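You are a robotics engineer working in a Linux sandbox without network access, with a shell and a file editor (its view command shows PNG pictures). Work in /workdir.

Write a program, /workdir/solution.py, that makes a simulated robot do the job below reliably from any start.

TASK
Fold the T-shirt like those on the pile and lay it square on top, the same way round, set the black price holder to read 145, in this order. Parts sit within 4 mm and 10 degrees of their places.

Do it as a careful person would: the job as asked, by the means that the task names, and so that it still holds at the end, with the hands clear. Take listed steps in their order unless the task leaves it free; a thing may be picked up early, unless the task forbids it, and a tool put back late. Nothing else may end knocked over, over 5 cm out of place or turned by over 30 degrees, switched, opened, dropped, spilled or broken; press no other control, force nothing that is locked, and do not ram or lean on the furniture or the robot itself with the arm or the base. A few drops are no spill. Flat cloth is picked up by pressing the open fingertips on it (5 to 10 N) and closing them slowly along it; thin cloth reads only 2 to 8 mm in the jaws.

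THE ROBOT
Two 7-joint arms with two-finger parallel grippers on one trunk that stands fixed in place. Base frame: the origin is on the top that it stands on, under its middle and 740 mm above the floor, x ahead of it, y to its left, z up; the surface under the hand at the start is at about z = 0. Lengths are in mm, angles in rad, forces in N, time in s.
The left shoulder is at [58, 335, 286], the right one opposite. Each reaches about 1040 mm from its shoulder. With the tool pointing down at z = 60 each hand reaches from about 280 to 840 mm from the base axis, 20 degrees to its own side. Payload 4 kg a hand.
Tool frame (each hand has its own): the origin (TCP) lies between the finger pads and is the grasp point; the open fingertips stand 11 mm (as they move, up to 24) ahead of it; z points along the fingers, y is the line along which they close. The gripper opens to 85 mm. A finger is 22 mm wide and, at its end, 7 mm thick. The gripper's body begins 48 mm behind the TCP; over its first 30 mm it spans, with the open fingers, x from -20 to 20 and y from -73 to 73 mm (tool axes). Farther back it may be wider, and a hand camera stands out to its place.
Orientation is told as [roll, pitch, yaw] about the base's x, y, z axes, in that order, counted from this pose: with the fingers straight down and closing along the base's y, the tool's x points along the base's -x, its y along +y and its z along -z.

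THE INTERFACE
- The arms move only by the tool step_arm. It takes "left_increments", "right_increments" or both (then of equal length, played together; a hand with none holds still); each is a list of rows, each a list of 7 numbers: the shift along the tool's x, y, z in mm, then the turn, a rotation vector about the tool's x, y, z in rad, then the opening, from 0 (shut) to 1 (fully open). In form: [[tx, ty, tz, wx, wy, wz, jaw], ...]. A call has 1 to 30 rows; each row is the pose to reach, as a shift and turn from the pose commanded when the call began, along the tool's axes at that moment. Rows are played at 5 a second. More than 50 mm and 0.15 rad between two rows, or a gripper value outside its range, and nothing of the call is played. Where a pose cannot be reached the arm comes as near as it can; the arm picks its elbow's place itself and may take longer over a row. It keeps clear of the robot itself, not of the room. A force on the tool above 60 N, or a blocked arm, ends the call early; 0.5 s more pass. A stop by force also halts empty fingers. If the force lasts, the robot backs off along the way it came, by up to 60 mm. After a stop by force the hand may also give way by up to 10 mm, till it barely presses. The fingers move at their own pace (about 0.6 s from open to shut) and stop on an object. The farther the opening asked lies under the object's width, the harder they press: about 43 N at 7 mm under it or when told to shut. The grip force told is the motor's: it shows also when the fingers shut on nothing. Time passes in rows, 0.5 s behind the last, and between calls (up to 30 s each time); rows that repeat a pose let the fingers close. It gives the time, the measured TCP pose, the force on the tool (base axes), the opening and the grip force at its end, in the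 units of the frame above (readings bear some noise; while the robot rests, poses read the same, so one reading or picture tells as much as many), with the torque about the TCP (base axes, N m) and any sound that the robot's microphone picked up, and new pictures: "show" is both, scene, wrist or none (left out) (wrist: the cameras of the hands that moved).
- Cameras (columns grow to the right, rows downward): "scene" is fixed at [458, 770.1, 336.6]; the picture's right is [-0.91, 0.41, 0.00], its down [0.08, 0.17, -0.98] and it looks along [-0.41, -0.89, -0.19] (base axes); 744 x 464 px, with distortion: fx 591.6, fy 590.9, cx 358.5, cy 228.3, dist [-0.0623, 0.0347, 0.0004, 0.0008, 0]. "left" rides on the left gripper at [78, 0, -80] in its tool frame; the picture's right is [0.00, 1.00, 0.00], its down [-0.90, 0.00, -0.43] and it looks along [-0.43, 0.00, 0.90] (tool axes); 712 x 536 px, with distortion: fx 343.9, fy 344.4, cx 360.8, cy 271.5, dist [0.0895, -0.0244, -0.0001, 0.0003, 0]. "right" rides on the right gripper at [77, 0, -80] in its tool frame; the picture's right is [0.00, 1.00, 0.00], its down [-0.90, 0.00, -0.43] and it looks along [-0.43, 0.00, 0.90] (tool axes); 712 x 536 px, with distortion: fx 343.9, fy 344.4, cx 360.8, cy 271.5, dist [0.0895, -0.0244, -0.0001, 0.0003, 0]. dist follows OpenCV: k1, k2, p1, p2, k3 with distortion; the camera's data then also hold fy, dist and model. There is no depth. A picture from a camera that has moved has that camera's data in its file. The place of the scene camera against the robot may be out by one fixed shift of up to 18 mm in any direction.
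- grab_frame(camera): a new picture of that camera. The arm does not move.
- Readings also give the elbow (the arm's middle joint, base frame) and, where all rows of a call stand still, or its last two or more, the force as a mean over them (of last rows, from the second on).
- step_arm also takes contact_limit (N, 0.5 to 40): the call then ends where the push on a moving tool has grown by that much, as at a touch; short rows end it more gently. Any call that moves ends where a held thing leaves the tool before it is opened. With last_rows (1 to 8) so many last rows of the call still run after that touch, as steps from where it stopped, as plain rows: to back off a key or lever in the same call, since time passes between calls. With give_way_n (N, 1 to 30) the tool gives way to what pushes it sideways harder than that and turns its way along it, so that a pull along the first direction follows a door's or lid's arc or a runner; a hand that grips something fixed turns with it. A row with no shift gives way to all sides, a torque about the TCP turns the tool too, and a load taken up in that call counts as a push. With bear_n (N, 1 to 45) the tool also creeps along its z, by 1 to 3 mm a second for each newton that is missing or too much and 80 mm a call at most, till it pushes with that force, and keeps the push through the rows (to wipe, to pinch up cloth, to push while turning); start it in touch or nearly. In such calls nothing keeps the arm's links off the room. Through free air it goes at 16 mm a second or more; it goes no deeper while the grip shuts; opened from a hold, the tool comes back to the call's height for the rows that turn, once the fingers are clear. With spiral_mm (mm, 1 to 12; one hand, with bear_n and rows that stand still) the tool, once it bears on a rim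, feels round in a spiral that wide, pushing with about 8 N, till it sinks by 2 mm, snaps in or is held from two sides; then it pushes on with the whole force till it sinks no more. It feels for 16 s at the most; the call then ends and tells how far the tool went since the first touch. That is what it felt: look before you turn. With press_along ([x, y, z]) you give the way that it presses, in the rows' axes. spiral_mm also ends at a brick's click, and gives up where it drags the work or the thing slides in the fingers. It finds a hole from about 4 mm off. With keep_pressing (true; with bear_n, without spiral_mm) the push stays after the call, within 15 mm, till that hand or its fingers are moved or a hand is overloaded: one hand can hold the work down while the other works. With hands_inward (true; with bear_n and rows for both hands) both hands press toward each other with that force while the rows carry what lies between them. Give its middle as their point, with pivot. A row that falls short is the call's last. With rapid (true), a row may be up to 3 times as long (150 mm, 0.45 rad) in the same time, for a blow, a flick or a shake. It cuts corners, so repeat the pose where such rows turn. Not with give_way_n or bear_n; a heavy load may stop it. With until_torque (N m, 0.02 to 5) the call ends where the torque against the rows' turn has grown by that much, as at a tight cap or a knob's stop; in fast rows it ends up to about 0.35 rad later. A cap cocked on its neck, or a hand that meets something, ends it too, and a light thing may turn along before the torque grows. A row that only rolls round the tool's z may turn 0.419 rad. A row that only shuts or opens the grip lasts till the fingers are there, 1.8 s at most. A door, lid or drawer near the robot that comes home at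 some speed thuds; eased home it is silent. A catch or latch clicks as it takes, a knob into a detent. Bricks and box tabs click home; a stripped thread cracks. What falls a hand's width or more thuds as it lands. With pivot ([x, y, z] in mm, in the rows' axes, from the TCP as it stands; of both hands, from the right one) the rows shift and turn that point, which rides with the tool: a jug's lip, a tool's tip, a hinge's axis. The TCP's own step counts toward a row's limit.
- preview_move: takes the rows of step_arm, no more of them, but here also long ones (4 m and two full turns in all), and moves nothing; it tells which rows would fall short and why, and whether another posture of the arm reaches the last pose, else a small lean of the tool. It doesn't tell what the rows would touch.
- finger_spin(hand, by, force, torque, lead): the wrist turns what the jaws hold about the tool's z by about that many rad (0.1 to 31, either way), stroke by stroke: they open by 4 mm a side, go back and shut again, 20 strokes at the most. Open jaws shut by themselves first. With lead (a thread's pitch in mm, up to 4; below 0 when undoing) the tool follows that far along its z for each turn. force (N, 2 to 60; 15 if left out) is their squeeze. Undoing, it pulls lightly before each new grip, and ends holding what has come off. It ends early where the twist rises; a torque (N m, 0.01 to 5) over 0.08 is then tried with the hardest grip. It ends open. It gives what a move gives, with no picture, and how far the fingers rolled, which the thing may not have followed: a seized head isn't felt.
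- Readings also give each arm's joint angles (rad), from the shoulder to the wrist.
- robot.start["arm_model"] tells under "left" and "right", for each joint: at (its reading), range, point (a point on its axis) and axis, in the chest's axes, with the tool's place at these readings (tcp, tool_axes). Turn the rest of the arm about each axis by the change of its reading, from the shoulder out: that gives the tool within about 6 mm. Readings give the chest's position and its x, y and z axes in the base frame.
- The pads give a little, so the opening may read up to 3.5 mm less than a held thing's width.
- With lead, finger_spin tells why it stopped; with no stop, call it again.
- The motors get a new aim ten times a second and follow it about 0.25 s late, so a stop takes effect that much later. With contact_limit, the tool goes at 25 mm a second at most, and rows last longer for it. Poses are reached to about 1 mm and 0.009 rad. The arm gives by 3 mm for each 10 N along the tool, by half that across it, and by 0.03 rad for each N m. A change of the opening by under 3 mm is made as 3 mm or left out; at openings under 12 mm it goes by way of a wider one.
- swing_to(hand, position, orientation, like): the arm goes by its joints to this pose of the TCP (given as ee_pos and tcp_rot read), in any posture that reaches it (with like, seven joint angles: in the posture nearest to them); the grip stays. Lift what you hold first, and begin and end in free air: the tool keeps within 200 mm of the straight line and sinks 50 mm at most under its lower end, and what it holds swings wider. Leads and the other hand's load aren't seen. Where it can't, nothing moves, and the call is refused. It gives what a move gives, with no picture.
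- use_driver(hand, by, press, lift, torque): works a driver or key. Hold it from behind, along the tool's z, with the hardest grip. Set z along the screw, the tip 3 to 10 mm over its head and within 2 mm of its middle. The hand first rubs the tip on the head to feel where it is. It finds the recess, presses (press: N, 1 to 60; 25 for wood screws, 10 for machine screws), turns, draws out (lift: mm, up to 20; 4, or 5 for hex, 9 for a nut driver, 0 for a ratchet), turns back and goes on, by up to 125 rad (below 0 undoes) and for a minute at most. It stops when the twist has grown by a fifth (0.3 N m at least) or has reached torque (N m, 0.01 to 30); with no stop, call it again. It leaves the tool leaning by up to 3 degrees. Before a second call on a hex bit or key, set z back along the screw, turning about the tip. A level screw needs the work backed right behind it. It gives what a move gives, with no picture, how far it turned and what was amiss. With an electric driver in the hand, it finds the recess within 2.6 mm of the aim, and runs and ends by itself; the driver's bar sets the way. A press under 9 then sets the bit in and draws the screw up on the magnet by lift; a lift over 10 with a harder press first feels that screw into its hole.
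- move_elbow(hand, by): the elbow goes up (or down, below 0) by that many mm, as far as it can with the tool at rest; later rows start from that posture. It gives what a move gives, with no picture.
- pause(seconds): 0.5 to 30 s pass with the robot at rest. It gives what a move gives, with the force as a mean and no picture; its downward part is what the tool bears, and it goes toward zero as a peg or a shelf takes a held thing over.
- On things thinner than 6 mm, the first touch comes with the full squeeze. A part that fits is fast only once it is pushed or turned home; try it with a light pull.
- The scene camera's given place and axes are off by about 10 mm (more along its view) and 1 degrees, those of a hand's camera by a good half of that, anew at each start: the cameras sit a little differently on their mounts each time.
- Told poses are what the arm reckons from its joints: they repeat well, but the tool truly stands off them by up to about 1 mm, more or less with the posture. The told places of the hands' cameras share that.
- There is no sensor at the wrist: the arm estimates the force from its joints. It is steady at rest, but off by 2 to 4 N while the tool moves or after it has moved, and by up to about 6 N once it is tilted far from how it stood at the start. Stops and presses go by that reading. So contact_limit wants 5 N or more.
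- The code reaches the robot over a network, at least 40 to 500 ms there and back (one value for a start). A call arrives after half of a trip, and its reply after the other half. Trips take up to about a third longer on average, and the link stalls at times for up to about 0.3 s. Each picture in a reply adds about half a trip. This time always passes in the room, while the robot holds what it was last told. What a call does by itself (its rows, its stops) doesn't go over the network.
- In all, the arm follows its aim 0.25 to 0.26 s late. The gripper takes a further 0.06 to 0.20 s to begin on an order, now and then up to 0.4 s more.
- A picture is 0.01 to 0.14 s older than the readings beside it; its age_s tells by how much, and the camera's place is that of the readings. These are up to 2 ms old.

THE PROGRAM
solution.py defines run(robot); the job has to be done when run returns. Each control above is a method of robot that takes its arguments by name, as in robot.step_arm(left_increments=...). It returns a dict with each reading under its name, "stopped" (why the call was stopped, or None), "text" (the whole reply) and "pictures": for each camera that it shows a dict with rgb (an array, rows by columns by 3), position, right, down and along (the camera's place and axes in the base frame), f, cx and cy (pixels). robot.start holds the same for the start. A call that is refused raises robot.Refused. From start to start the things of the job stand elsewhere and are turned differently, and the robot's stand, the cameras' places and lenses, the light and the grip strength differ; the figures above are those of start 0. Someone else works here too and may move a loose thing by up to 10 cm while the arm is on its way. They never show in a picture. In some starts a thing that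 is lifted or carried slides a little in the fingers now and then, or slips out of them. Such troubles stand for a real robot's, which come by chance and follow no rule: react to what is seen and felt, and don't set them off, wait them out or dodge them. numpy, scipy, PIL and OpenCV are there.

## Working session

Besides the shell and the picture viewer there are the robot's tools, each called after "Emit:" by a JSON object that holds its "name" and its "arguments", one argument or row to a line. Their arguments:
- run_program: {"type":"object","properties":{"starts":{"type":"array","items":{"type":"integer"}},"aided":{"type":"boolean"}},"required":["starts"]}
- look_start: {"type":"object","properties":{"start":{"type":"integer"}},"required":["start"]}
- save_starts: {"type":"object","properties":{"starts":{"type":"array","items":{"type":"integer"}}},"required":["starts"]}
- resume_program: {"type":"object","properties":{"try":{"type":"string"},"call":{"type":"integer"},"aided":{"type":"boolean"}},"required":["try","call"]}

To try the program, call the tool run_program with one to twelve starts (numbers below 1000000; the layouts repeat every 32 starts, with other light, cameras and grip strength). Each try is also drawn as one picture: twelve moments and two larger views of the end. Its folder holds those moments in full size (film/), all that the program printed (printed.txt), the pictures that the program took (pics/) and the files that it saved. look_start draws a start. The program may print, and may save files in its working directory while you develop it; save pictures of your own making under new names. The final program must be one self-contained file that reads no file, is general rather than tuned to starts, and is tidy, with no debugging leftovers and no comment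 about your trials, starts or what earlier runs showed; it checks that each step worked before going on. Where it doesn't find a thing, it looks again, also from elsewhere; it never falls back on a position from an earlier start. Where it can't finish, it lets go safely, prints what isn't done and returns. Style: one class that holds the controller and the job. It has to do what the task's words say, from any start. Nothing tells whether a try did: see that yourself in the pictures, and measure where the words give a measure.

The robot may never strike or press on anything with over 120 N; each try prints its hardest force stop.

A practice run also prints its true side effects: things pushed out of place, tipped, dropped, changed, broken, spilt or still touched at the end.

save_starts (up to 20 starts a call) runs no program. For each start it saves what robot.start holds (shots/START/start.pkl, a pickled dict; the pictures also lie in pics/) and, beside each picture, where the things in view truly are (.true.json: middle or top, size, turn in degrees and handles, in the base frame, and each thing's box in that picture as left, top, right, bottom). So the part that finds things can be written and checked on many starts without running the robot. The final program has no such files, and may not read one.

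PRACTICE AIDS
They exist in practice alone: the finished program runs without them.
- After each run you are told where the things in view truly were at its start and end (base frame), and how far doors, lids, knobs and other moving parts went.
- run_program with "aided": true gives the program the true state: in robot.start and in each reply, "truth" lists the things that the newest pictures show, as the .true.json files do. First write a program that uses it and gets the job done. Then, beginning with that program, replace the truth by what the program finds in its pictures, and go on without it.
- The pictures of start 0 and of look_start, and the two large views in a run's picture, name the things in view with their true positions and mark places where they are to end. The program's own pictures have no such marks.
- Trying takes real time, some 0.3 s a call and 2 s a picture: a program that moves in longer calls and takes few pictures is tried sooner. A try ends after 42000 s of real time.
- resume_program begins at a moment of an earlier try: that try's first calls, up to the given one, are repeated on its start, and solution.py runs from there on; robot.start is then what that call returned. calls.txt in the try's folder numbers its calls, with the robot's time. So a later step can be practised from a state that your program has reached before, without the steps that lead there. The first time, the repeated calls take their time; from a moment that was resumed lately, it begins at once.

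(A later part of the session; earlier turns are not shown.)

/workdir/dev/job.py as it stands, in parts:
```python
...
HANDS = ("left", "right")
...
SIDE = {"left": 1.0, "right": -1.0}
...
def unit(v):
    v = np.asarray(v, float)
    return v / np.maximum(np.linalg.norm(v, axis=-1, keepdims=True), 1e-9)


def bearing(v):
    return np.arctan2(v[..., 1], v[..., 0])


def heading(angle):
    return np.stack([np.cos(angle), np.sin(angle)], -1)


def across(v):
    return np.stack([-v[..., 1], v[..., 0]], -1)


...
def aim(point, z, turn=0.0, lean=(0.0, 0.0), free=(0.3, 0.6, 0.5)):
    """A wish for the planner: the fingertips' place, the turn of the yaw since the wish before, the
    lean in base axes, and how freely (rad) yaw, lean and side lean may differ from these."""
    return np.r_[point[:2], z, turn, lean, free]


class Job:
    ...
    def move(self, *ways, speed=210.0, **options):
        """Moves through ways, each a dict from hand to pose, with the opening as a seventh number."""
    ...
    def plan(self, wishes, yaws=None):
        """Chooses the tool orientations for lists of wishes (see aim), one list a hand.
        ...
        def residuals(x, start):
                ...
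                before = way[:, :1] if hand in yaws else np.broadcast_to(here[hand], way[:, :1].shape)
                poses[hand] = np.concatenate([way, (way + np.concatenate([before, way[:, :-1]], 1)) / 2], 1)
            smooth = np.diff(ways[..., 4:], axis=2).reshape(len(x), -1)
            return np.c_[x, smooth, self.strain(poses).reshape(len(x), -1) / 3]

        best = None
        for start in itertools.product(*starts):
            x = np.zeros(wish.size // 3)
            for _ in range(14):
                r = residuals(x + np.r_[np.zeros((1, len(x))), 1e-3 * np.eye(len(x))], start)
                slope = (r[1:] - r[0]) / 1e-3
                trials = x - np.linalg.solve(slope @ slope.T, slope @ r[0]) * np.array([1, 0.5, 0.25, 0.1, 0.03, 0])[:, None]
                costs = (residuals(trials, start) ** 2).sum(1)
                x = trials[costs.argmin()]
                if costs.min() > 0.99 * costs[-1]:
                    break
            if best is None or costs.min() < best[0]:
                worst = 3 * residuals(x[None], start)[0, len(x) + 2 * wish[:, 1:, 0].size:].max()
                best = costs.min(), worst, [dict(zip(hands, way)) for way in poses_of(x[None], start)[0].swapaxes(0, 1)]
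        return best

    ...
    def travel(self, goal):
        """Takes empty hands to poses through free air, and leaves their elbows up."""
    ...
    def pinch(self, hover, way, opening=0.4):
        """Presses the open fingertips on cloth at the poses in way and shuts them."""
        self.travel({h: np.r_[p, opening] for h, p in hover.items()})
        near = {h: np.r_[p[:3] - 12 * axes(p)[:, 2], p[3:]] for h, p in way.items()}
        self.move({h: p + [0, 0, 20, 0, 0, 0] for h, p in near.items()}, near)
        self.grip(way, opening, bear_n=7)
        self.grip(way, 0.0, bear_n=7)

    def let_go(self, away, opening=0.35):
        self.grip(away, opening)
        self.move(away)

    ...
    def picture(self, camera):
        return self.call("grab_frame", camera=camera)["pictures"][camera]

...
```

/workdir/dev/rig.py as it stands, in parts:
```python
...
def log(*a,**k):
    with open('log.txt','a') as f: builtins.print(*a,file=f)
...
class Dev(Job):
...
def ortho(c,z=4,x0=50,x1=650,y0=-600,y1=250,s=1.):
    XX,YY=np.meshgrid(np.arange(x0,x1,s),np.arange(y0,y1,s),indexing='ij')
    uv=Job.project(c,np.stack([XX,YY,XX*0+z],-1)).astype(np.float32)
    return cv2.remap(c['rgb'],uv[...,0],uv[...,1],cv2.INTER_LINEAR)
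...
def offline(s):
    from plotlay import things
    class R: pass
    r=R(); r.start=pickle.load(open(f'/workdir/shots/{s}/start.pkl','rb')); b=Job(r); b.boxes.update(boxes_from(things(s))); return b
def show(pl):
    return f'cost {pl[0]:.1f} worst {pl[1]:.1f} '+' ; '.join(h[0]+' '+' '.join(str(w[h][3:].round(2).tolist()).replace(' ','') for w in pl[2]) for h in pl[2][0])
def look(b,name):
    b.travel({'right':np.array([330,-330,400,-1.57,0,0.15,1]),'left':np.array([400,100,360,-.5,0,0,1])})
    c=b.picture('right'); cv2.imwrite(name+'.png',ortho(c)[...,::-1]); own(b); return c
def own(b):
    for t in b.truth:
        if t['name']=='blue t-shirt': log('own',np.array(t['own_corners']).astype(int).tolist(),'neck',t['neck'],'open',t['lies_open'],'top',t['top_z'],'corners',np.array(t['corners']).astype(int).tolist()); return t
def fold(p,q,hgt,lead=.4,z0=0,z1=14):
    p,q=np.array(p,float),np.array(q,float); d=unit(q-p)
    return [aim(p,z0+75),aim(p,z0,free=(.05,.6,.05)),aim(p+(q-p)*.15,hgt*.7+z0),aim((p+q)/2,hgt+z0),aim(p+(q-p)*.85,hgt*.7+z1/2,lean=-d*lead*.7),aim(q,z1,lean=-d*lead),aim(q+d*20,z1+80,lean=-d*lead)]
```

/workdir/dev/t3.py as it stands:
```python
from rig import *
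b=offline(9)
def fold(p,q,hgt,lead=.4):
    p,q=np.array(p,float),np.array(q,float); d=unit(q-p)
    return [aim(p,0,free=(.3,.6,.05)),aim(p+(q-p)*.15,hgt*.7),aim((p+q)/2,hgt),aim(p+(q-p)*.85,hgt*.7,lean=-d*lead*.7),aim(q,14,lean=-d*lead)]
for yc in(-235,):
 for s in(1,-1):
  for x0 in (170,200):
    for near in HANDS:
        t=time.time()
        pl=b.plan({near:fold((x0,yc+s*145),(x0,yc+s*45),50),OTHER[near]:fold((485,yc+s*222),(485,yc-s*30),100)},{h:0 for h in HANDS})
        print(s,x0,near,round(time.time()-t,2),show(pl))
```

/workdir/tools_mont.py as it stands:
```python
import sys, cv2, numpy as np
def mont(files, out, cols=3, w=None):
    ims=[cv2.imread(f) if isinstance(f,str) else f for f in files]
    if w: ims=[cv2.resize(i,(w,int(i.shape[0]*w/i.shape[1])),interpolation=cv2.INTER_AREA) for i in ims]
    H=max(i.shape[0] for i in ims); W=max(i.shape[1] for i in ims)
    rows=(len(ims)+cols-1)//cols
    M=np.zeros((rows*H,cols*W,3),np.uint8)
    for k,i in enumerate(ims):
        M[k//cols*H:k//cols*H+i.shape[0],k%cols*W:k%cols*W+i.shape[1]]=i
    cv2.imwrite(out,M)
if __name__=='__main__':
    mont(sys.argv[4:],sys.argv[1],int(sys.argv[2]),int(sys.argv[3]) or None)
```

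Emit:
{"name": "resume_program", "arguments": {
  "try": "runs/020_start9",
  "call": 67,
  "aided": true
}}

```text
start 9: the program ran to its end; ended at 180 s after 11 calls; force stops 0; side effects: none; picture: runs/021_start9/film.png
truly, at the start (base frame, mm): blue t-shirt middle [300.0, -197.0, 32.0], its own corners (two of the hem, then the upper outer ends) [[304.0, -276.0, 1.0], [295.0, -204.0, 1.0], [398.0, -148.0, 1.0], [223.0, -252.0, 1.0]], the middle of its top edge [322.0, -113.0, 5.0], 20% lying open; price holder middle [283.0, -529.0, 17.0], turned -147.0 degrees; number tile middle [463.0, -514.0, 35.0], turned 87.0 degrees; number tile middle [401.0, -551.0, 35.0], turned 87.0 degrees; number tile middle [459.0, -594.0, 35.0], turned 87.0 degrees; folded t-shirt middle [383.0, 67.0, 58.0], turned 108.0 degrees; folded t-shirt middle [387.0, 67.0, 37.0], turned 109.0 degrees; number board middle [386.0, -550.0, 8.0], turned 87.0 degrees; folded t-shirt middle [377.0, 68.0, 16.0], turned 107.0 degrees; shirt board middle [382.0, 68.0, 3.0], turned 108.0 degrees
truly, at the end (base frame, mm): blue t-shirt middle [447.0, -270.0, 13.0], its own corners (two of the hem, then the upper outer ends) [[436.0, -335.0, 46.0], [478.0, -215.0, 32.0], [464.0, -304.0, 11.0], [498.0, -255.0, 15.0]], the middle of its top edge [570.0, -281.0, 1.0], 30% lying open; price holder middle [283.0, -529.0, 17.0], turned -147.0 degrees; number tile middle [463.0, -514.0, 35.0], turned 87.0 degrees; number tile middle [401.0, -551.0, 35.0], turned 87.0 degrees; number tile middle [459.0, -594.0, 35.0], turned 87.0 degrees; folded t-shirt middle [383.0, 67.0, 58.0], turned 108.0 degrees; folded t-shirt middle [387.0, 67.0, 37.0], turned 109.0 degrees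; folded t-shirt middle [377.0, 68.0, 16.0], turned 107.0 degrees; shirt board middle [382.0, 68.0, 3.0], turned 108.0 degrees
```

```bash
cd /workdir; cat runs/021_start9/log.txt | cut -c1-300; ls runs/021_start9/pics; tail -2 runs/021_start9/calls.txt; python3 tools_mont.py view/b.jpg 3 640 runs/021_start9/o1.png $(ls runs/021_start9/pics/*scene.png | tail -2)
```

```text
cost 15.6 worst 4.2 l [-3.47,0.19,-0.33] [-3.46,0.27,-0.0] [-3.32,0.07,-0.0] [-3.18,0.07,-0.01] [-3.03,0.27,-0.03] [-2.87,0.44,0.1] [-2.75,1.2,0.61] ; r [-0.24,-0.44,-0.02] [-0.23,-0.47,-0.01] [-0.23,-0.27,-0.01] [-0.23,-0.11,-0.01] [-0.23,-0.26,-0.03] [-0.23,-0.37,-0.05] [-0.23,-0.39,-0.05]
[1] step t=153.5 T=6 l[188,-164,75][-3.48,0.19,-0.33]F[-4,2,-2]g33.2 r[170,-330,75][-0.24,-0.44,-0.01]F[1,0,2]g33.2  
[2] step t=154.9 T=10 l[191,-165,12][-3.46,0.27,-0.0]F[-4,0,1]g33.2 r[176,-332,10][-0.23,-0.48,-0.01]F[0,0,4]g33.2  
[3] step t=155.7 T=16 l[190,-165,10][-3.46,0.27,-0.0]F[-2,0,1]g33.2 r[175,-333,9][-0.23,-0.48,-0.01]F[1,0,5]g33.2  
[4] step t=161.3 T=67 l[189,-166,7][-3.46,0.27,0.0]F[-2,-1,7]g4.3 r[174,-332,7][-0.23,-0.48,-0.0]F[0,0,8]g2.8  
[5] step t=164.7 T=105 l[480,-192,24][-2.87,0.43,0.09]F[-2,0,1]g4.3 r[462,-362,27][-0.23,-0.37,-0.05]F[-1,2,3]g2.8  
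[6] grab t=None T=107  scene
[7] step t=170.4 T=157 l[480,-192,24][-2.87,0.43,0.09]F[-2,0,0]g30.4 r[462,-362,27][-0.23,-0.36,-0.05]F[-1,1,3]g29.4  
[8] step t=172.9 T=172 l[500,-196,108][-2.74,1.2,0.62]F[-1,0,4]g30.4 r[483,-364,108][-0.23,-0.39,-0.05]F[0,0,0]g29.4  
[9] step t=179.5 T=176 l[402,100,360][-0.51,0.0,0.0]F[-2,0,-3]g85.2 r[332,-330,401][-1.57,0.0,0.15]F[0,1,0]g85.2  
[10] grab t=None T=177  right
own [[436, -335, 46], [478, -215, 32], [464, -304, 11], [498, -255, 15]] neck [570.0, -281.0, 1.0] open 0.3 top 54.0 corners [[540, -382, 11], [568, -194, 6], [372, -162, 16], [361, -356, 18]]
[11] grab t=None T=178  scene
097_right.json
097_right.png
105_scene.json
105_scene.png
110_right.json
110_right.png
111_scene.json
111_scene.png
77 179.6 s grab_frame
78 179.8 s grab_frame
```

View /workdir/view/b.jpg

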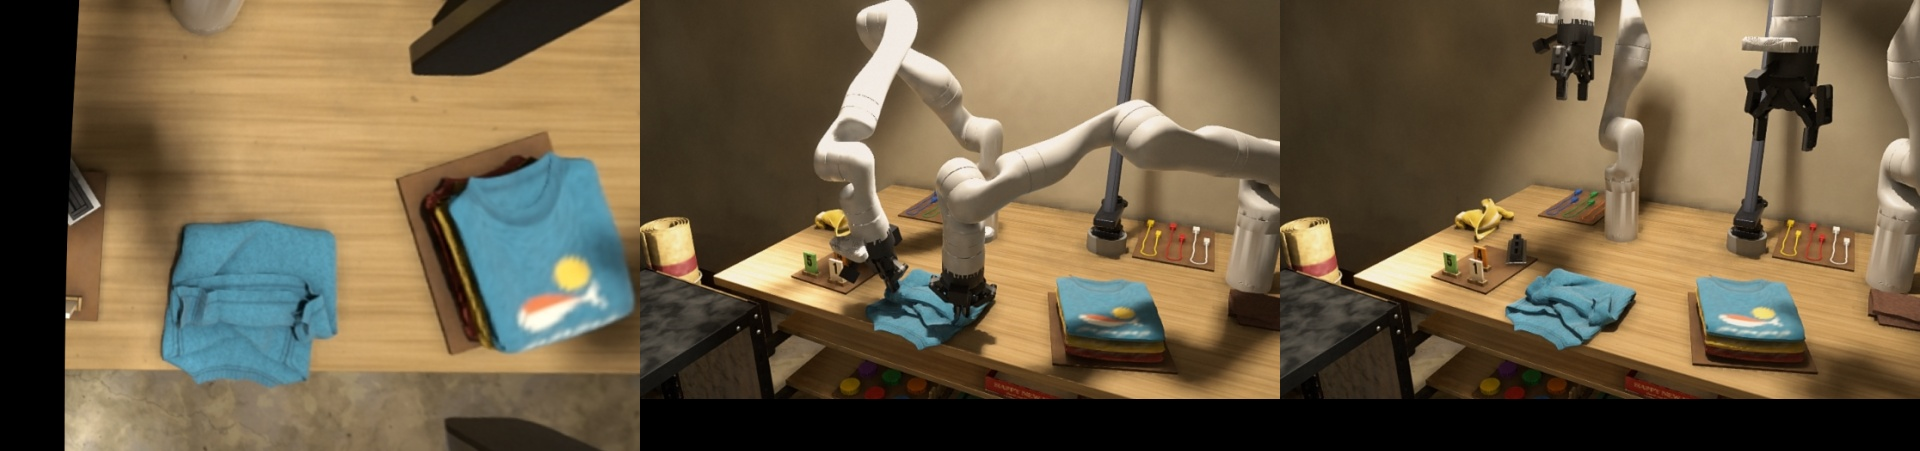

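```bash
cd /workdir
cat >> dev/rig.py <<'E'
def lookpile(b,name,c=(383,67)):
    b.travel({'left':np.array([c[0],c[1]-60,400,-1.57,0,0.15,1]),'right':np.array([400,-400,360,0,0,0,1])})
    c=b.picture('left'); cv2.imwrite(name+'.png',ortho(c,z=80,x0=150,x1=600,y0=-200,y1=330,s=.7)[...,::-1]); own(b); return c
E
cat > dev/exp.py <<'E'
from rig import *
def run(robot):
    b=Dev(robot); b.boxes.update(offline(9).boxes)
    F={'right':np.array([370,-338.]),'left':np.array([378,-182.])}
    e=heading(np.radians(18)); n=across(e); c0=np.array([383,67.])-e*114.5
    W={}
    for h in HANDS:
        Q=lambda s:c0+e*s+n*SIDE[h]*78
        W[h]=[aim(F[h],95),aim(F[h],14,free=(.05,.6,.05)),aim(F[h]+[40,0],130),aim(F[h]+[90,0],235),aim((F[h]+Q(-50))/2+[20,0],300),aim(Q(-50),290,turn=.38),aim(Q(-45),245),aim(Q(60),230,lean=-e*.2),aim(Q(150),170,lean=-e*.4),aim(Q(205),115,lean=-e*.5),aim(Q(222),90,lean=-e*.5),aim(Q(250),170,lean=-e*.4)]
    pl=b.plan(W,{h:1.51 for h in HANDS})
    log(show(pl)); w=pl[2]; b.pinch(*w[:2],.5); b.move(*w[2:4]); b.picture('scene'); b.move(*w[4:7],speed=150); b.picture('scene'); b.move(*w[7:-1],speed=150); b.picture('scene'); b.let_go(w[-1])
    lookpile(b,'o1'); b.picture('scene')
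E
```

```text
(no output)
```

Emit:
{"name": "resume_program", "arguments": {
  "try": "runs/021_start9",
  "call": 78,
  "aided": true
}}

```text
start 9: the program ran to its end; ended at 214 s after 16 calls; force stops 0; side effects: none; picture: runs/022_start9/film.png
truly, at the start (base frame, mm): blue t-shirt middle [300.0, -197.0, 32.0], its own corners (two of the hem, then the upper outer ends) [[304.0, -276.0, 1.0], [295.0, -204.0, 1.0], [398.0, -148.0, 1.0], [223.0, -252.0, 1.0]], the middle of its top edge [322.0, -113.0, 5.0], 20% lying open; price holder middle [283.0, -529.0, 17.0], turned -147.0 degrees; number tile middle [463.0, -514.0, 35.0], turned 87.0 degrees; number tile middle [401.0, -551.0, 35.0], turned 87.0 degrees; number tile middle [459.0, -594.0, 35.0], turned 87.0 degrees; folded t-shirt middle [383.0, 67.0, 58.0], turned 108.0 degrees; folded t-shirt middle [387.0, 67.0, 37.0], turned 109.0 degrees; number board middle [386.0, -550.0, 8.0], turned 87.0 degrees; folded t-shirt middle [377.0, 68.0, 16.0], turned 107.0 degrees; shirt board middle [382.0, 68.0, 3.0], turned 108.0 degrees
truly, at the end (base frame, mm): blue t-shirt middle [395.0, 68.0, 76.0], its own corners (two of the hem, then the upper outer ends) [[362.0, -50.0, 57.0], [315.0, 158.0, 16.0], [357.0, 30.0, 81.0], [338.0, 67.0, 81.0]], the middle of its top edge [271.0, 22.0, 61.0], 36% lying open; price holder middle [283.0, -529.0, 17.0], turned -147.0 degrees; number tile middle [463.0, -514.0, 35.0], turned 87.0 degrees; number tile middle [401.0, -551.0, 35.0], turned 87.0 degrees; number tile middle [459.0, -594.0, 35.0], turned 87.0 degrees; folded t-shirt middle [384.0, 67.0, 58.0], turned 108.0 degrees; folded t-shirt middle [387.0, 67.0,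 37.0], turned 109.0 degrees; number board middle [386.0, -550.0, 8.0], turned 87.0 degrees; folded t-shirt middle [377.0, 68.0, 16.0], turned 107.0 degrees; shirt board middle [382.0, 68.0, 3.0], turned 108.0 degrees
```

```bash
cd /workdir; cat runs/022_start9/log.txt | cut -c1-260; python3 tools_mont.py view/b.jpg 3 660 runs/022_start9/o1.png $(ls runs/022_start9/pics/*scene.png | tail -4)
```

```text
cost 0.5 worst 0.4 l [-1.62,0.03,-0.0] [-1.62,0.03,-0.0] [-1.62,0.02,-0.0] [-1.62,0.02,-0.02] [-1.61,0.07,-0.01] [-1.24,0.03,-0.01] [-1.25,0.02,-0.03] [-1.25,0.03,-0.2] [-1.26,0.03,-0.38] [-1.27,0.04,-0.48] [-1.28,0.08,-0.47] [-1.28,0.1,-0.42] ; r [-1.63,-0.03
[1] step t=187.2 T=9 l[378,-181,96][-1.62,0.03,-0.0]F[-2,-1,0]g42.5 r[369,-338,95][-1.63,-0.03,-0.0]F[0,2,1]g42.5  
[2] step t=188.4 T=13 l[378,-181,25][-1.62,0.02,0.0]F[0,0,0]g42.5 r[370,-338,26][-1.63,-0.03,0.0]F[1,2,3]g42.5  
[3] step t=189.2 T=19 l[378,-182,22][-1.62,0.02,0.0]F[0,0,0]g42.5 r[370,-338,25][-1.63,-0.02,0.0]F[1,1,2]g42.5  
[4] step t=192.4 T=60 l[378,-184,12][-1.62,0.03,0.0]F[-1,-1,6]g2.8 r[370,-338,20][-1.63,-0.02,0.0]F[0,0,6]g2.8  
[5] step t=194.9 T=89 l[467,-183,228][-1.62,0.01,-0.02]F[-2,-1,-1]g2.8 r[460,-339,233][-1.63,-0.05,-0.0]F[0,4,0]g2.8  
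[6] grab t=None T=90  scene
[7] step t=198.9 T=132 l[207,93,245][-1.25,0.02,-0.03]F[-1,0,-1]g2.8 r[256,-56,244][-1.25,-0.03,-0.04]F[0,2,0]g2.8  
[8] grab t=None T=133  scene
[9] step t=202.4 T=179 l[462,173,89][-1.28,0.09,-0.48]F[-3,-1,0]g2.5 r[510,25,90][-1.23,0.01,-0.42]F[-1,-1,2]g2.5  
[10] grab t=None T=181  scene
[11] step t=204.5 T=203 l[461,174,90][-1.29,0.09,-0.48]F[-3,-2,1]g29.4 r[510,25,90][-1.24,0.01,-0.42]F[0,-1,2]g29.4  
[12] step t=205.8 T=209 l[489,184,171][-1.27,0.1,-0.41]F[-3,0,0]g29.4 r[536,35,170][-1.21,-0.0,-0.26]F[1,1,1]g29.4  
[13] step t=209.8 T=212 l[383,7,400][-1.57,-0.0,0.14]F[-1,0,-1]g84.9 r[400,-401,359][-0.0,-0.0,-0.0]F[1,1,1]g85.2  
[14] swin t=213.8 T=215 r[400,-400,359][0.0,-0.0,0.0]F[-1,0,1]g85.2  
[15] grab t=None T=216  left
own [[362, -50, 57], [315, 158, 16], [357, 30, 81], [338, 67, 81]] neck [271.0, 22.0, 61.0] open 0.36 top 98.0 corners [[328, -69, 59], [518, 6, 75], [462, 193, 76], [247, 118, 73]]
[16] grab t=None T=217  scene
```

View /workdir/view/b.jpg

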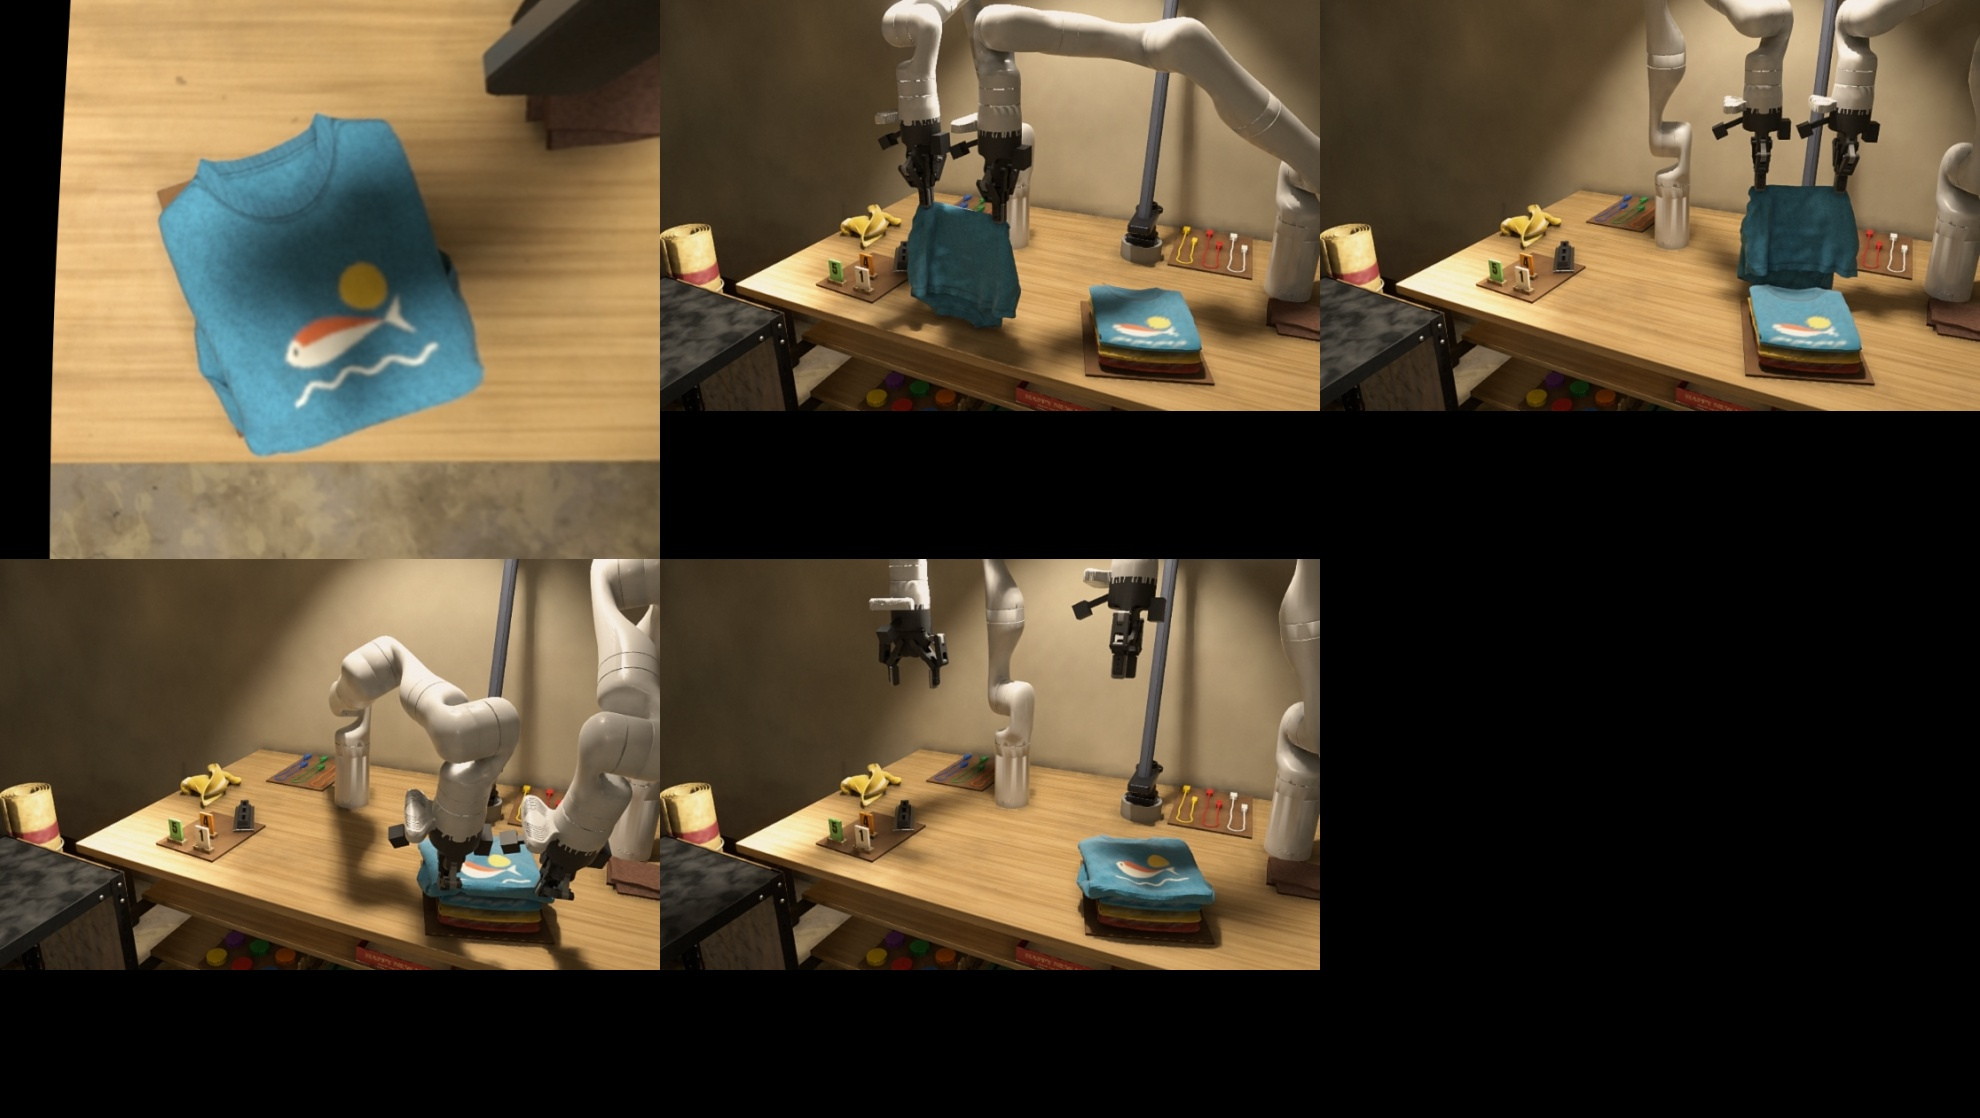

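```bash
cd /workdir
python3 - <<'E'
import cv2,glob,numpy as np
f=sorted(glob.glob('runs/022_start9/pics/*scene.png'))[-4:]
ims=[]
for p,(x,y) in zip(f,[(250,200),(440,185),(440,270),(440,270)]):
    im=cv2.imread(p)[y:y+190,x:x+220]; ims.append(cv2.resize((255*(im/255.)**.6).astype(np.uint8),None,fx=2.2,fy=2.2,interpolation=cv2.INTER_CUBIC))
cv2.imwrite('view/b.jpg',np.hstack(ims))
E
```

```text
(no output)
```

View /workdir/view/b.jpg

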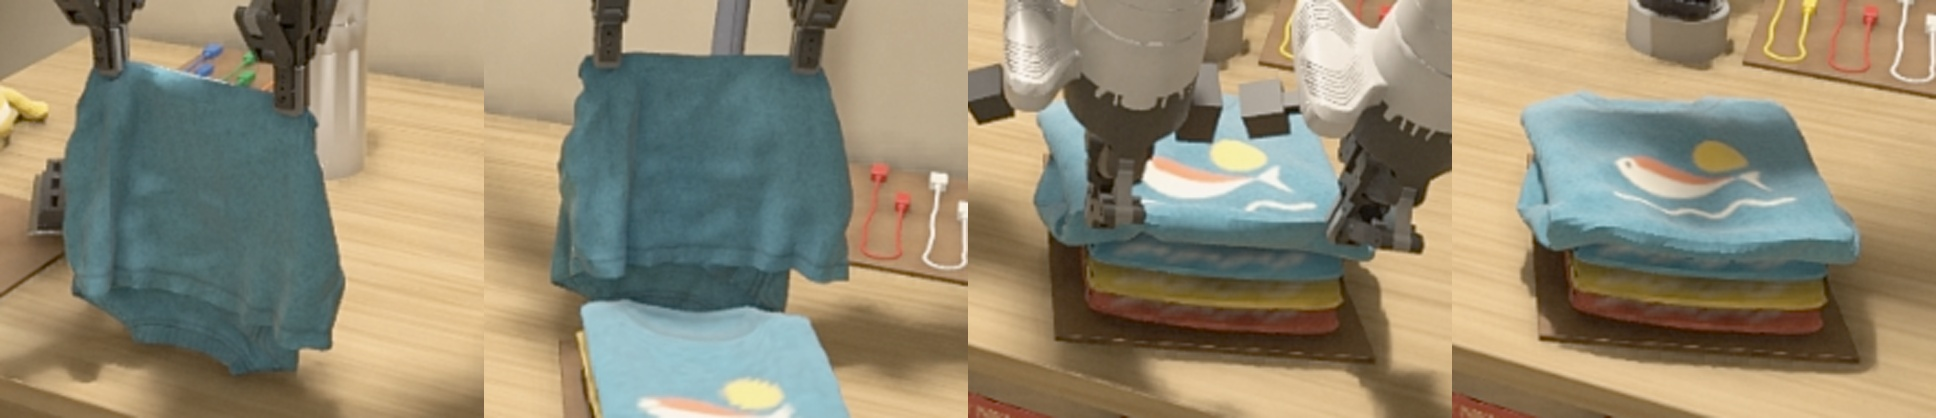

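```bash
cd /workdir; cat > dev/exp.py <<'E'
from rig import *
def hem(b):
    o=np.array([148,-244.]); u=unit([.994,-.105]); v=across(u); P=lambda a,c:o+u*a+v*c
    W={h:fold(P(12,SIDE[h]*86),P(338,SIDE[h]*80),130,z1=28,lead=.5) for h in HANDS}
    for h in HANDS: W[h][0][6]=.15; W[h][-1][6:]=.1,.2,.2
    return b.plan(W,{h:bearing(u)+SIDE[h]*.78 for h in HANDS})
def transfer(b,F):
    e=heading(np.radians(18)); n=across(e); c0=np.array([383,67.])-e*114.5
    W={}
    for h in HANDS:
        Q=lambda s:c0+e*s+n*SIDE[h]*78
        W[h]=[aim(F[h],95),aim(F[h],14,free=(.05,.6,.05)),aim(F[h]+[40,0],130),aim(F[h]+[90,0],235),aim((F[h]+Q(-50))/2+[20,0],300),aim(Q(-50),290,turn=.38),aim(Q(-45),245),aim(Q(60),230,lean=-e*.2),aim(Q(150),170,lean=-e*.4),aim(Q(205),115,lean=-e*.5),aim(Q(222),90,lean=-e*.5),aim(Q(250),170,lean=-e*.4)]
    pl=b.plan(W,{h:1.51 for h in HANDS})
    log(show(pl)); w=pl[2]; b.pinch(*w[:2],.5); b.move(*w[2:4]); b.picture('scene'); b.move(*w[4:7],speed=150); b.picture('scene'); b.move(*w[7:-1],speed=150); b.let_go(w[-1])
    lookpile(b,'o2'); b.picture('scene')
def run(robot):
    b=Dev(robot); b.boxes.update(offline(9).boxes)
    pl=hem(b)
    log(show(pl)); b.pinch(*pl[2][:2],.4); b.move(*pl[2][2:-1]); b.let_go(pl[2][-1])
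    look(b,'o1'); b.picture('scene')
    C=np.array(own(b)['corners'])[:,:2]; C=C[np.argsort(C[:,0])[:2]]; C=C[np.argsort(C[:,1])]; m=C.mean(0); v=unit(C[1]-C[0])
    transfer(b,{h:m+v*SIDE[h]*78-across(v)*8 for h in HANDS})
if __name__=='__main__': print(show(hem(offline(9))))
E
cd dev; python3 exp.py
```

```text
cost 12.3 worst 2.0 l [-2.45,0.0,-0.0] [-2.45,0.0,-0.0] [-2.36,0.02,-0.01] [-2.27,0.08,-0.04] [-2.19,0.35,-0.25] [-2.08,1.15,-0.24] [-2.08,0.33,-0.1] ; r [-0.86,-0.55,-0.12] [-0.86,-0.62,-0.0] [-0.82,-0.37,-0.06] [-0.81,0.02,0.11] [-0.81,-0.22,-0.19] [-0.81,-0.34,-0.31] [-0.81,-0.37,-0.33]
```

```bash
cd /workdir; python3 - <<'E'
s=open('dev/job.py').read()
a=s.index("            for _ in range(14):"); b=s.index("            if best is None or costs.min()")
s=s[:a]+'''            for _ in range(30):
                r = residuals(x + np.r_[np.zeros((1, len(x))), 1e-3 * np.eye(len(x))], start)
                slope = (r[1:] - r[0]) / 1e-3
                steps = np.array([np.linalg.solve(slope @ slope.T + damping * np.eye(len(x)), slope @ r[0]) for damping in (0, 10, 100, 1e3, 1e4)])
                steps /= np.maximum(1, 2.5 * abs(steps * wish[..., 6:].ravel()).max(1, keepdims=True))
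                trials = x - np.concatenate([steps, 0.3 * steps, 0.1 * steps, 0 * steps[:1]])
                costs = (residuals(trials, start) ** 2).sum(1)
                x = trials[costs.argmin()]
                if costs.min() > 0.997 * costs[-1] - 0.01:
                    break
            if DBG: print(np.round(start,2),_,costs.min())
'''+s[b:]+"DBG=0\n"
open('dev/job.py','w').write(s)
E
cd dev; sed -i 's/^DBG=0/DBG=1/' job.py; rm -f log.txt; time python3 exp.py; cat log.txt;  sed -i 's/^DBG=1/DBG=0/' job.py; python3 t3.py | cut -c1-60
```

```text
cost 7.1 worst 0.3 l [0.68,-0.0,0.0] [0.68,-0.0,0.0] [0.68,-0.01,0.0] [0.69,-0.05,0.03] [0.7,-0.21,0.15] [0.71,-0.28,0.06] [0.71,-0.31,-0.02] ; r [-0.87,-0.55,-0.17] [-0.86,-0.62,-0.0] [-0.84,-0.38,-0.08] [-0.84,-0.13,-0.05] [-0.84,-0.25,-0.22] [-0.84,-0.34,-0.32] [-0.84,-0.36,-0.34]
[ 0.67 -0.89] 6 7.093923468430393
[0.67 2.26] 11 31.784828548924178
[-2.47 -0.89] 5 7.488527542345106
[-2.47  2.26] 14 36.89972002505948
1 170 left 0.87 cost 14.7 worst 2.2 l [0.0,-0.0,0.0] [0.01,-
1 170 right 1.42 cost 18.9 worst 3.7 r [0.01,-0.1,-0.0] [0.0
1 200 left 0.75 cost 14.9 worst 2.3 l [-3.14,0.0,-0.0] [-3.1
1 200 right 0.97 cost 18.3 worst 3.8 r [-0.04,-0.07,-0.0] [-
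-1 170 left 0.77 cost 28.0 worst 9.9 l [0.2,-0.26,-0.02] [0.
-1 170 right 1.49 cost 27.8 worst 3.4 r [0.01,-0.46,0.0] [0.
-1 200 left 0.81 cost 28.2 worst 10.0 l [0.23,-0.18,-0.04] [
-1 200 right 1.11 cost 33.4 worst 6.8 r [-0.12,-0.34,0.02] [
real	0m2.128s
user	0m3.740s
sys	0m0.167s
```

Emit:
{"name": "resume_program", "arguments": {
  "try": "runs/020_start9",
  "call": 67,
  "aided": true
}}

```text
start 9: the program ran to its end; ended at 194 s after 24 calls; force stops 0; side effects: none; picture: runs/023_start9/film.png
truly, at the start (base frame, mm): blue t-shirt middle [300.0, -197.0, 32.0], its own corners (two of the hem, then the upper outer ends) [[304.0, -276.0, 1.0], [295.0, -204.0, 1.0], [398.0, -148.0, 1.0], [223.0, -252.0, 1.0]], the middle of its top edge [322.0, -113.0, 5.0], 20% lying open; price holder middle [283.0, -529.0, 17.0], turned -147.0 degrees; number tile middle [463.0, -514.0, 35.0], turned 87.0 degrees; number tile middle [401.0, -551.0, 35.0], turned 87.0 degrees; number tile middle [459.0, -594.0, 35.0], turned 87.0 degrees; folded t-shirt middle [383.0, 67.0, 58.0], turned 108.0 degrees; folded t-shirt middle [387.0, 67.0, 37.0], turned 109.0 degrees; number board middle [386.0, -550.0, 8.0], turned 87.0 degrees; folded t-shirt middle [377.0, 68.0, 16.0], turned 107.0 degrees; shirt board middle [382.0, 68.0, 3.0], turned 108.0 degrees
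truly, at the end (base frame, mm): blue t-shirt middle [388.0, 71.0, 73.0], its own corners (two of the hem, then the upper outer ends) [[409.0, -18.0, 9.0], [334.0, 181.0, 52.0], [325.0, 42.0, 76.0], [300.0, -1.0, 71.0]], the middle of its top edge [259.0, 47.0, 36.0], 40% lying open; price holder middle [283.0, -529.0, 17.0], turned -147.0 degrees; number tile middle [463.0, -514.0, 35.0], turned 87.0 degrees; number tile middle [401.0, -551.0, 35.0], turned 87.0 degrees; number tile middle [459.0, -594.0, 35.0], turned 87.0 degrees; folded t-shirt middle [383.0, 67.0, 58.0], turned 108.0 degrees; folded t-shirt middle [387.0, 67.0, 37.0], turned 109.0 degrees; number board middle [386.0, -550.0, 8.0], turned 87.0 degrees; folded t-shirt middle [377.0, 68.0, 16.0], turned 107.0 degrees; shirt board middle [382.0, 68.0, 3.0], turned 108.0 degrees
```

```bash
cd /workdir; cat > tools_v.py <<'E'
"""tools_v.py RUN: orthos + brightened crops of the scene pictures"""
import cv2,glob,sys,numpy as np,re
from tools_mont import mont
r=sys.argv[1]; x,y,w,h=map(int,sys.argv[2].split(',')) if len(sys.argv)>2 else (200,170,480,290)
ims=[cv2.imread(f) for f in sorted(glob.glob(r+'/o*.png'))]
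import pickle
for f in sorted(glob.glob(r+'/m*_scene.pkl')):
    im=pickle.load(open(f,'rb'))[0]['rgb'][y:y+h,x:x+w,::-1]; ims.append((255*(im/255.)**.7).astype(np.uint8))
ims=[cv2.resize(i,(640,int(640*i.shape[0]/i.shape[1])),interpolation=cv2.INTER_CUBIC) for i in ims]
mont(ims,'/workdir/view/b.jpg',3)
E
R=$(ls -d runs/* | tail -1); grep -v "^\[.*grab" $R/log.txt | cut -c1-230; python3 tools_v.py $R
```

```text
cost 7.1 worst 0.3 l [0.68,-0.0,0.0] [0.68,-0.0,0.0] [0.68,-0.01,0.0] [0.69,-0.05,0.03] [0.7,-0.21,0.15] [0.71,-0.28,0.06] [0.71,-0.31,-0.02] ; r [-0.87,-0.55,-0.17] [-0.86,-0.62,-0.0] [-0.84,-0.38,-0.08] [-0.84,-0.13,-0.05] [-0.8
[1] step t=151.1 T=5 l[169,-159,76][0.68,-0.0,-0.0]F[-1,-2,-1]g34.1 r[151,-330,75][-0.87,-0.55,-0.17]F[1,0,1]g34.1  
[2] step t=152.5 T=9 l[169,-160,12][0.68,0.0,-0.0]F[-2,1,0]g34.1 r[155,-336,10][-0.86,-0.62,-0.0]F[2,1,1]g34.1  
[3] step t=153.2 T=14 l[169,-160,10][0.68,-0.0,-0.0]F[-2,1,0]g34.1 r[155,-335,9][-0.86,-0.62,-0.0]F[1,1,2]g34.1  
[4] step t=155.0 T=29 l[170,-162,5][0.68,-0.0,-0.01]F[-2,0,6]g2.5 r[155,-335,8][-0.86,-0.62,-0.0]F[2,0,7]g2.5  
[5] step t=159.0 T=63 l[490,-200,20][0.71,-0.28,0.08]F[-1,0,2]g1.9 r[475,-359,26][-0.84,-0.34,-0.32]F[-2,1,3]g2.5  
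[6] step t=160.2 T=73 l[490,-200,21][0.71,-0.28,0.08]F[-1,0,1]g30.1 r[475,-359,26][-0.84,-0.34,-0.32]F[-2,1,3]g29.1  
[7] step t=161.3 T=81 l[513,-203,107][0.71,-0.31,-0.02]F[-2,-1,-2]g30.1 r[496,-360,109][-0.83,-0.36,-0.34]F[0,0,2]g29.1  
[8] step t=164.5 T=84 l[399,102,359][-0.5,-0.0,-0.01]F[-1,0,-2]g85.2 r[331,-330,400][-1.57,-0.0,0.15]F[-1,2,2]g85.2  
own [[503, -336, 27], [506, -226, 20], [462, -307, 11], [496, -258, 15]] neck [569.0, -283.0, 2.0] open 0.31 top 42.0 corners [[539, -384, 11], [566, -195, 6], [355, -172, 8], [340, -364, 20]]
own [[503, -336, 27], [506, -226, 20], [462, -307, 11], [496, -258, 15]] neck [569.0, -283.0, 2.0] open 0.31 top 42.0 corners [[539, -384, 11], [566, -195, 6], [355, -172, 8], [340, -364, 20]]
cost 0.5 worst 0.2 l [-1.64,0.03,0.0] [-1.64,0.03,0.0] [-1.64,0.03,0.01] [-1.63,0.03,0.01] [-1.6,0.06,-0.06] [-1.24,0.03,0.01] [-1.25,0.03,-0.01] [-1.26,0.03,-0.2] [-1.26,0.03,-0.4] [-1.27,0.02,-0.51] [-1.29,0.05,-0.51] [-1.32,0.0
[11] step t=172.2 T=94 l[363,-191,94][-1.64,0.02,0.0]F[-3,2,-2]g41.9 r[347,-346,95][-1.63,-0.03,-0.01]F[2,4,3]g43.1  
[12] step t=173.6 T=98 l[362,-191,27][-1.65,0.03,0.01]F[-1,2,0]g41.9 r[350,-347,26][-1.63,-0.03,-0.0]F[0,1,2]g43.1  
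[13] step t=174.4 T=104 l[362,-190,24][-1.65,0.03,0.01]F[-1,0,0]g41.9 r[350,-347,24][-1.63,-0.03,-0.0]F[0,1,2]g43.1  
[14] step t=178.6 T=157 l[362,-192,11][-1.65,0.03,0.01]F[-1,1,7]g4.0 r[350,-346,14][-1.64,-0.04,0.0]F[1,1,5]g3.1  
[15] step t=180.3 T=179 l[452,-189,230][-1.63,0.03,0.01]F[-2,0,-1]g4.0 r[439,-346,233][-1.63,-0.03,-0.02]F[-1,1,0]g3.1  
[17] step t=184.2 T=222 l[206,90,245][-1.24,0.03,-0.0]F[-1,-2,-2]g3.7 r[255,-56,245][-1.25,-0.03,-0.01]F[0,2,3]g3.1  
[19] step t=187.7 T=263 l[461,174,89][-1.29,0.06,-0.51]F[-3,1,1]g3.7 r[510,25,89][-1.25,-0.03,-0.44]F[1,1,2]g2.8  
[20] step t=188.8 T=276 l[461,174,89][-1.29,0.05,-0.52]F[-2,1,1]g29.4 r[510,25,89][-1.25,-0.03,-0.44]F[1,1,1]g30.1  
[21] step t=190.0 T=284 l[487,183,171][-1.32,0.08,-0.35]F[-2,0,0]g29.4 r[536,34,169][-1.27,0.01,-0.26]F[0,2,-1]g30.1  
[22] step t=193.6 T=286 l[383,7,400][-1.57,0.0,0.15]F[0,-1,-2]g85.2 r[401,-401,360][0.0,0.0,0.0]F[3,3,1]g84.9  
own [[409, -18, 9], [334, 181, 52], [325, 42, 76], [300, -1, 71]] neck [259.0, 47.0, 36.0] open 0.4 top 101.0 corners [[305, -71, 53], [523, -1, 69], [464, 197, 73], [234, 146, 50]]
```

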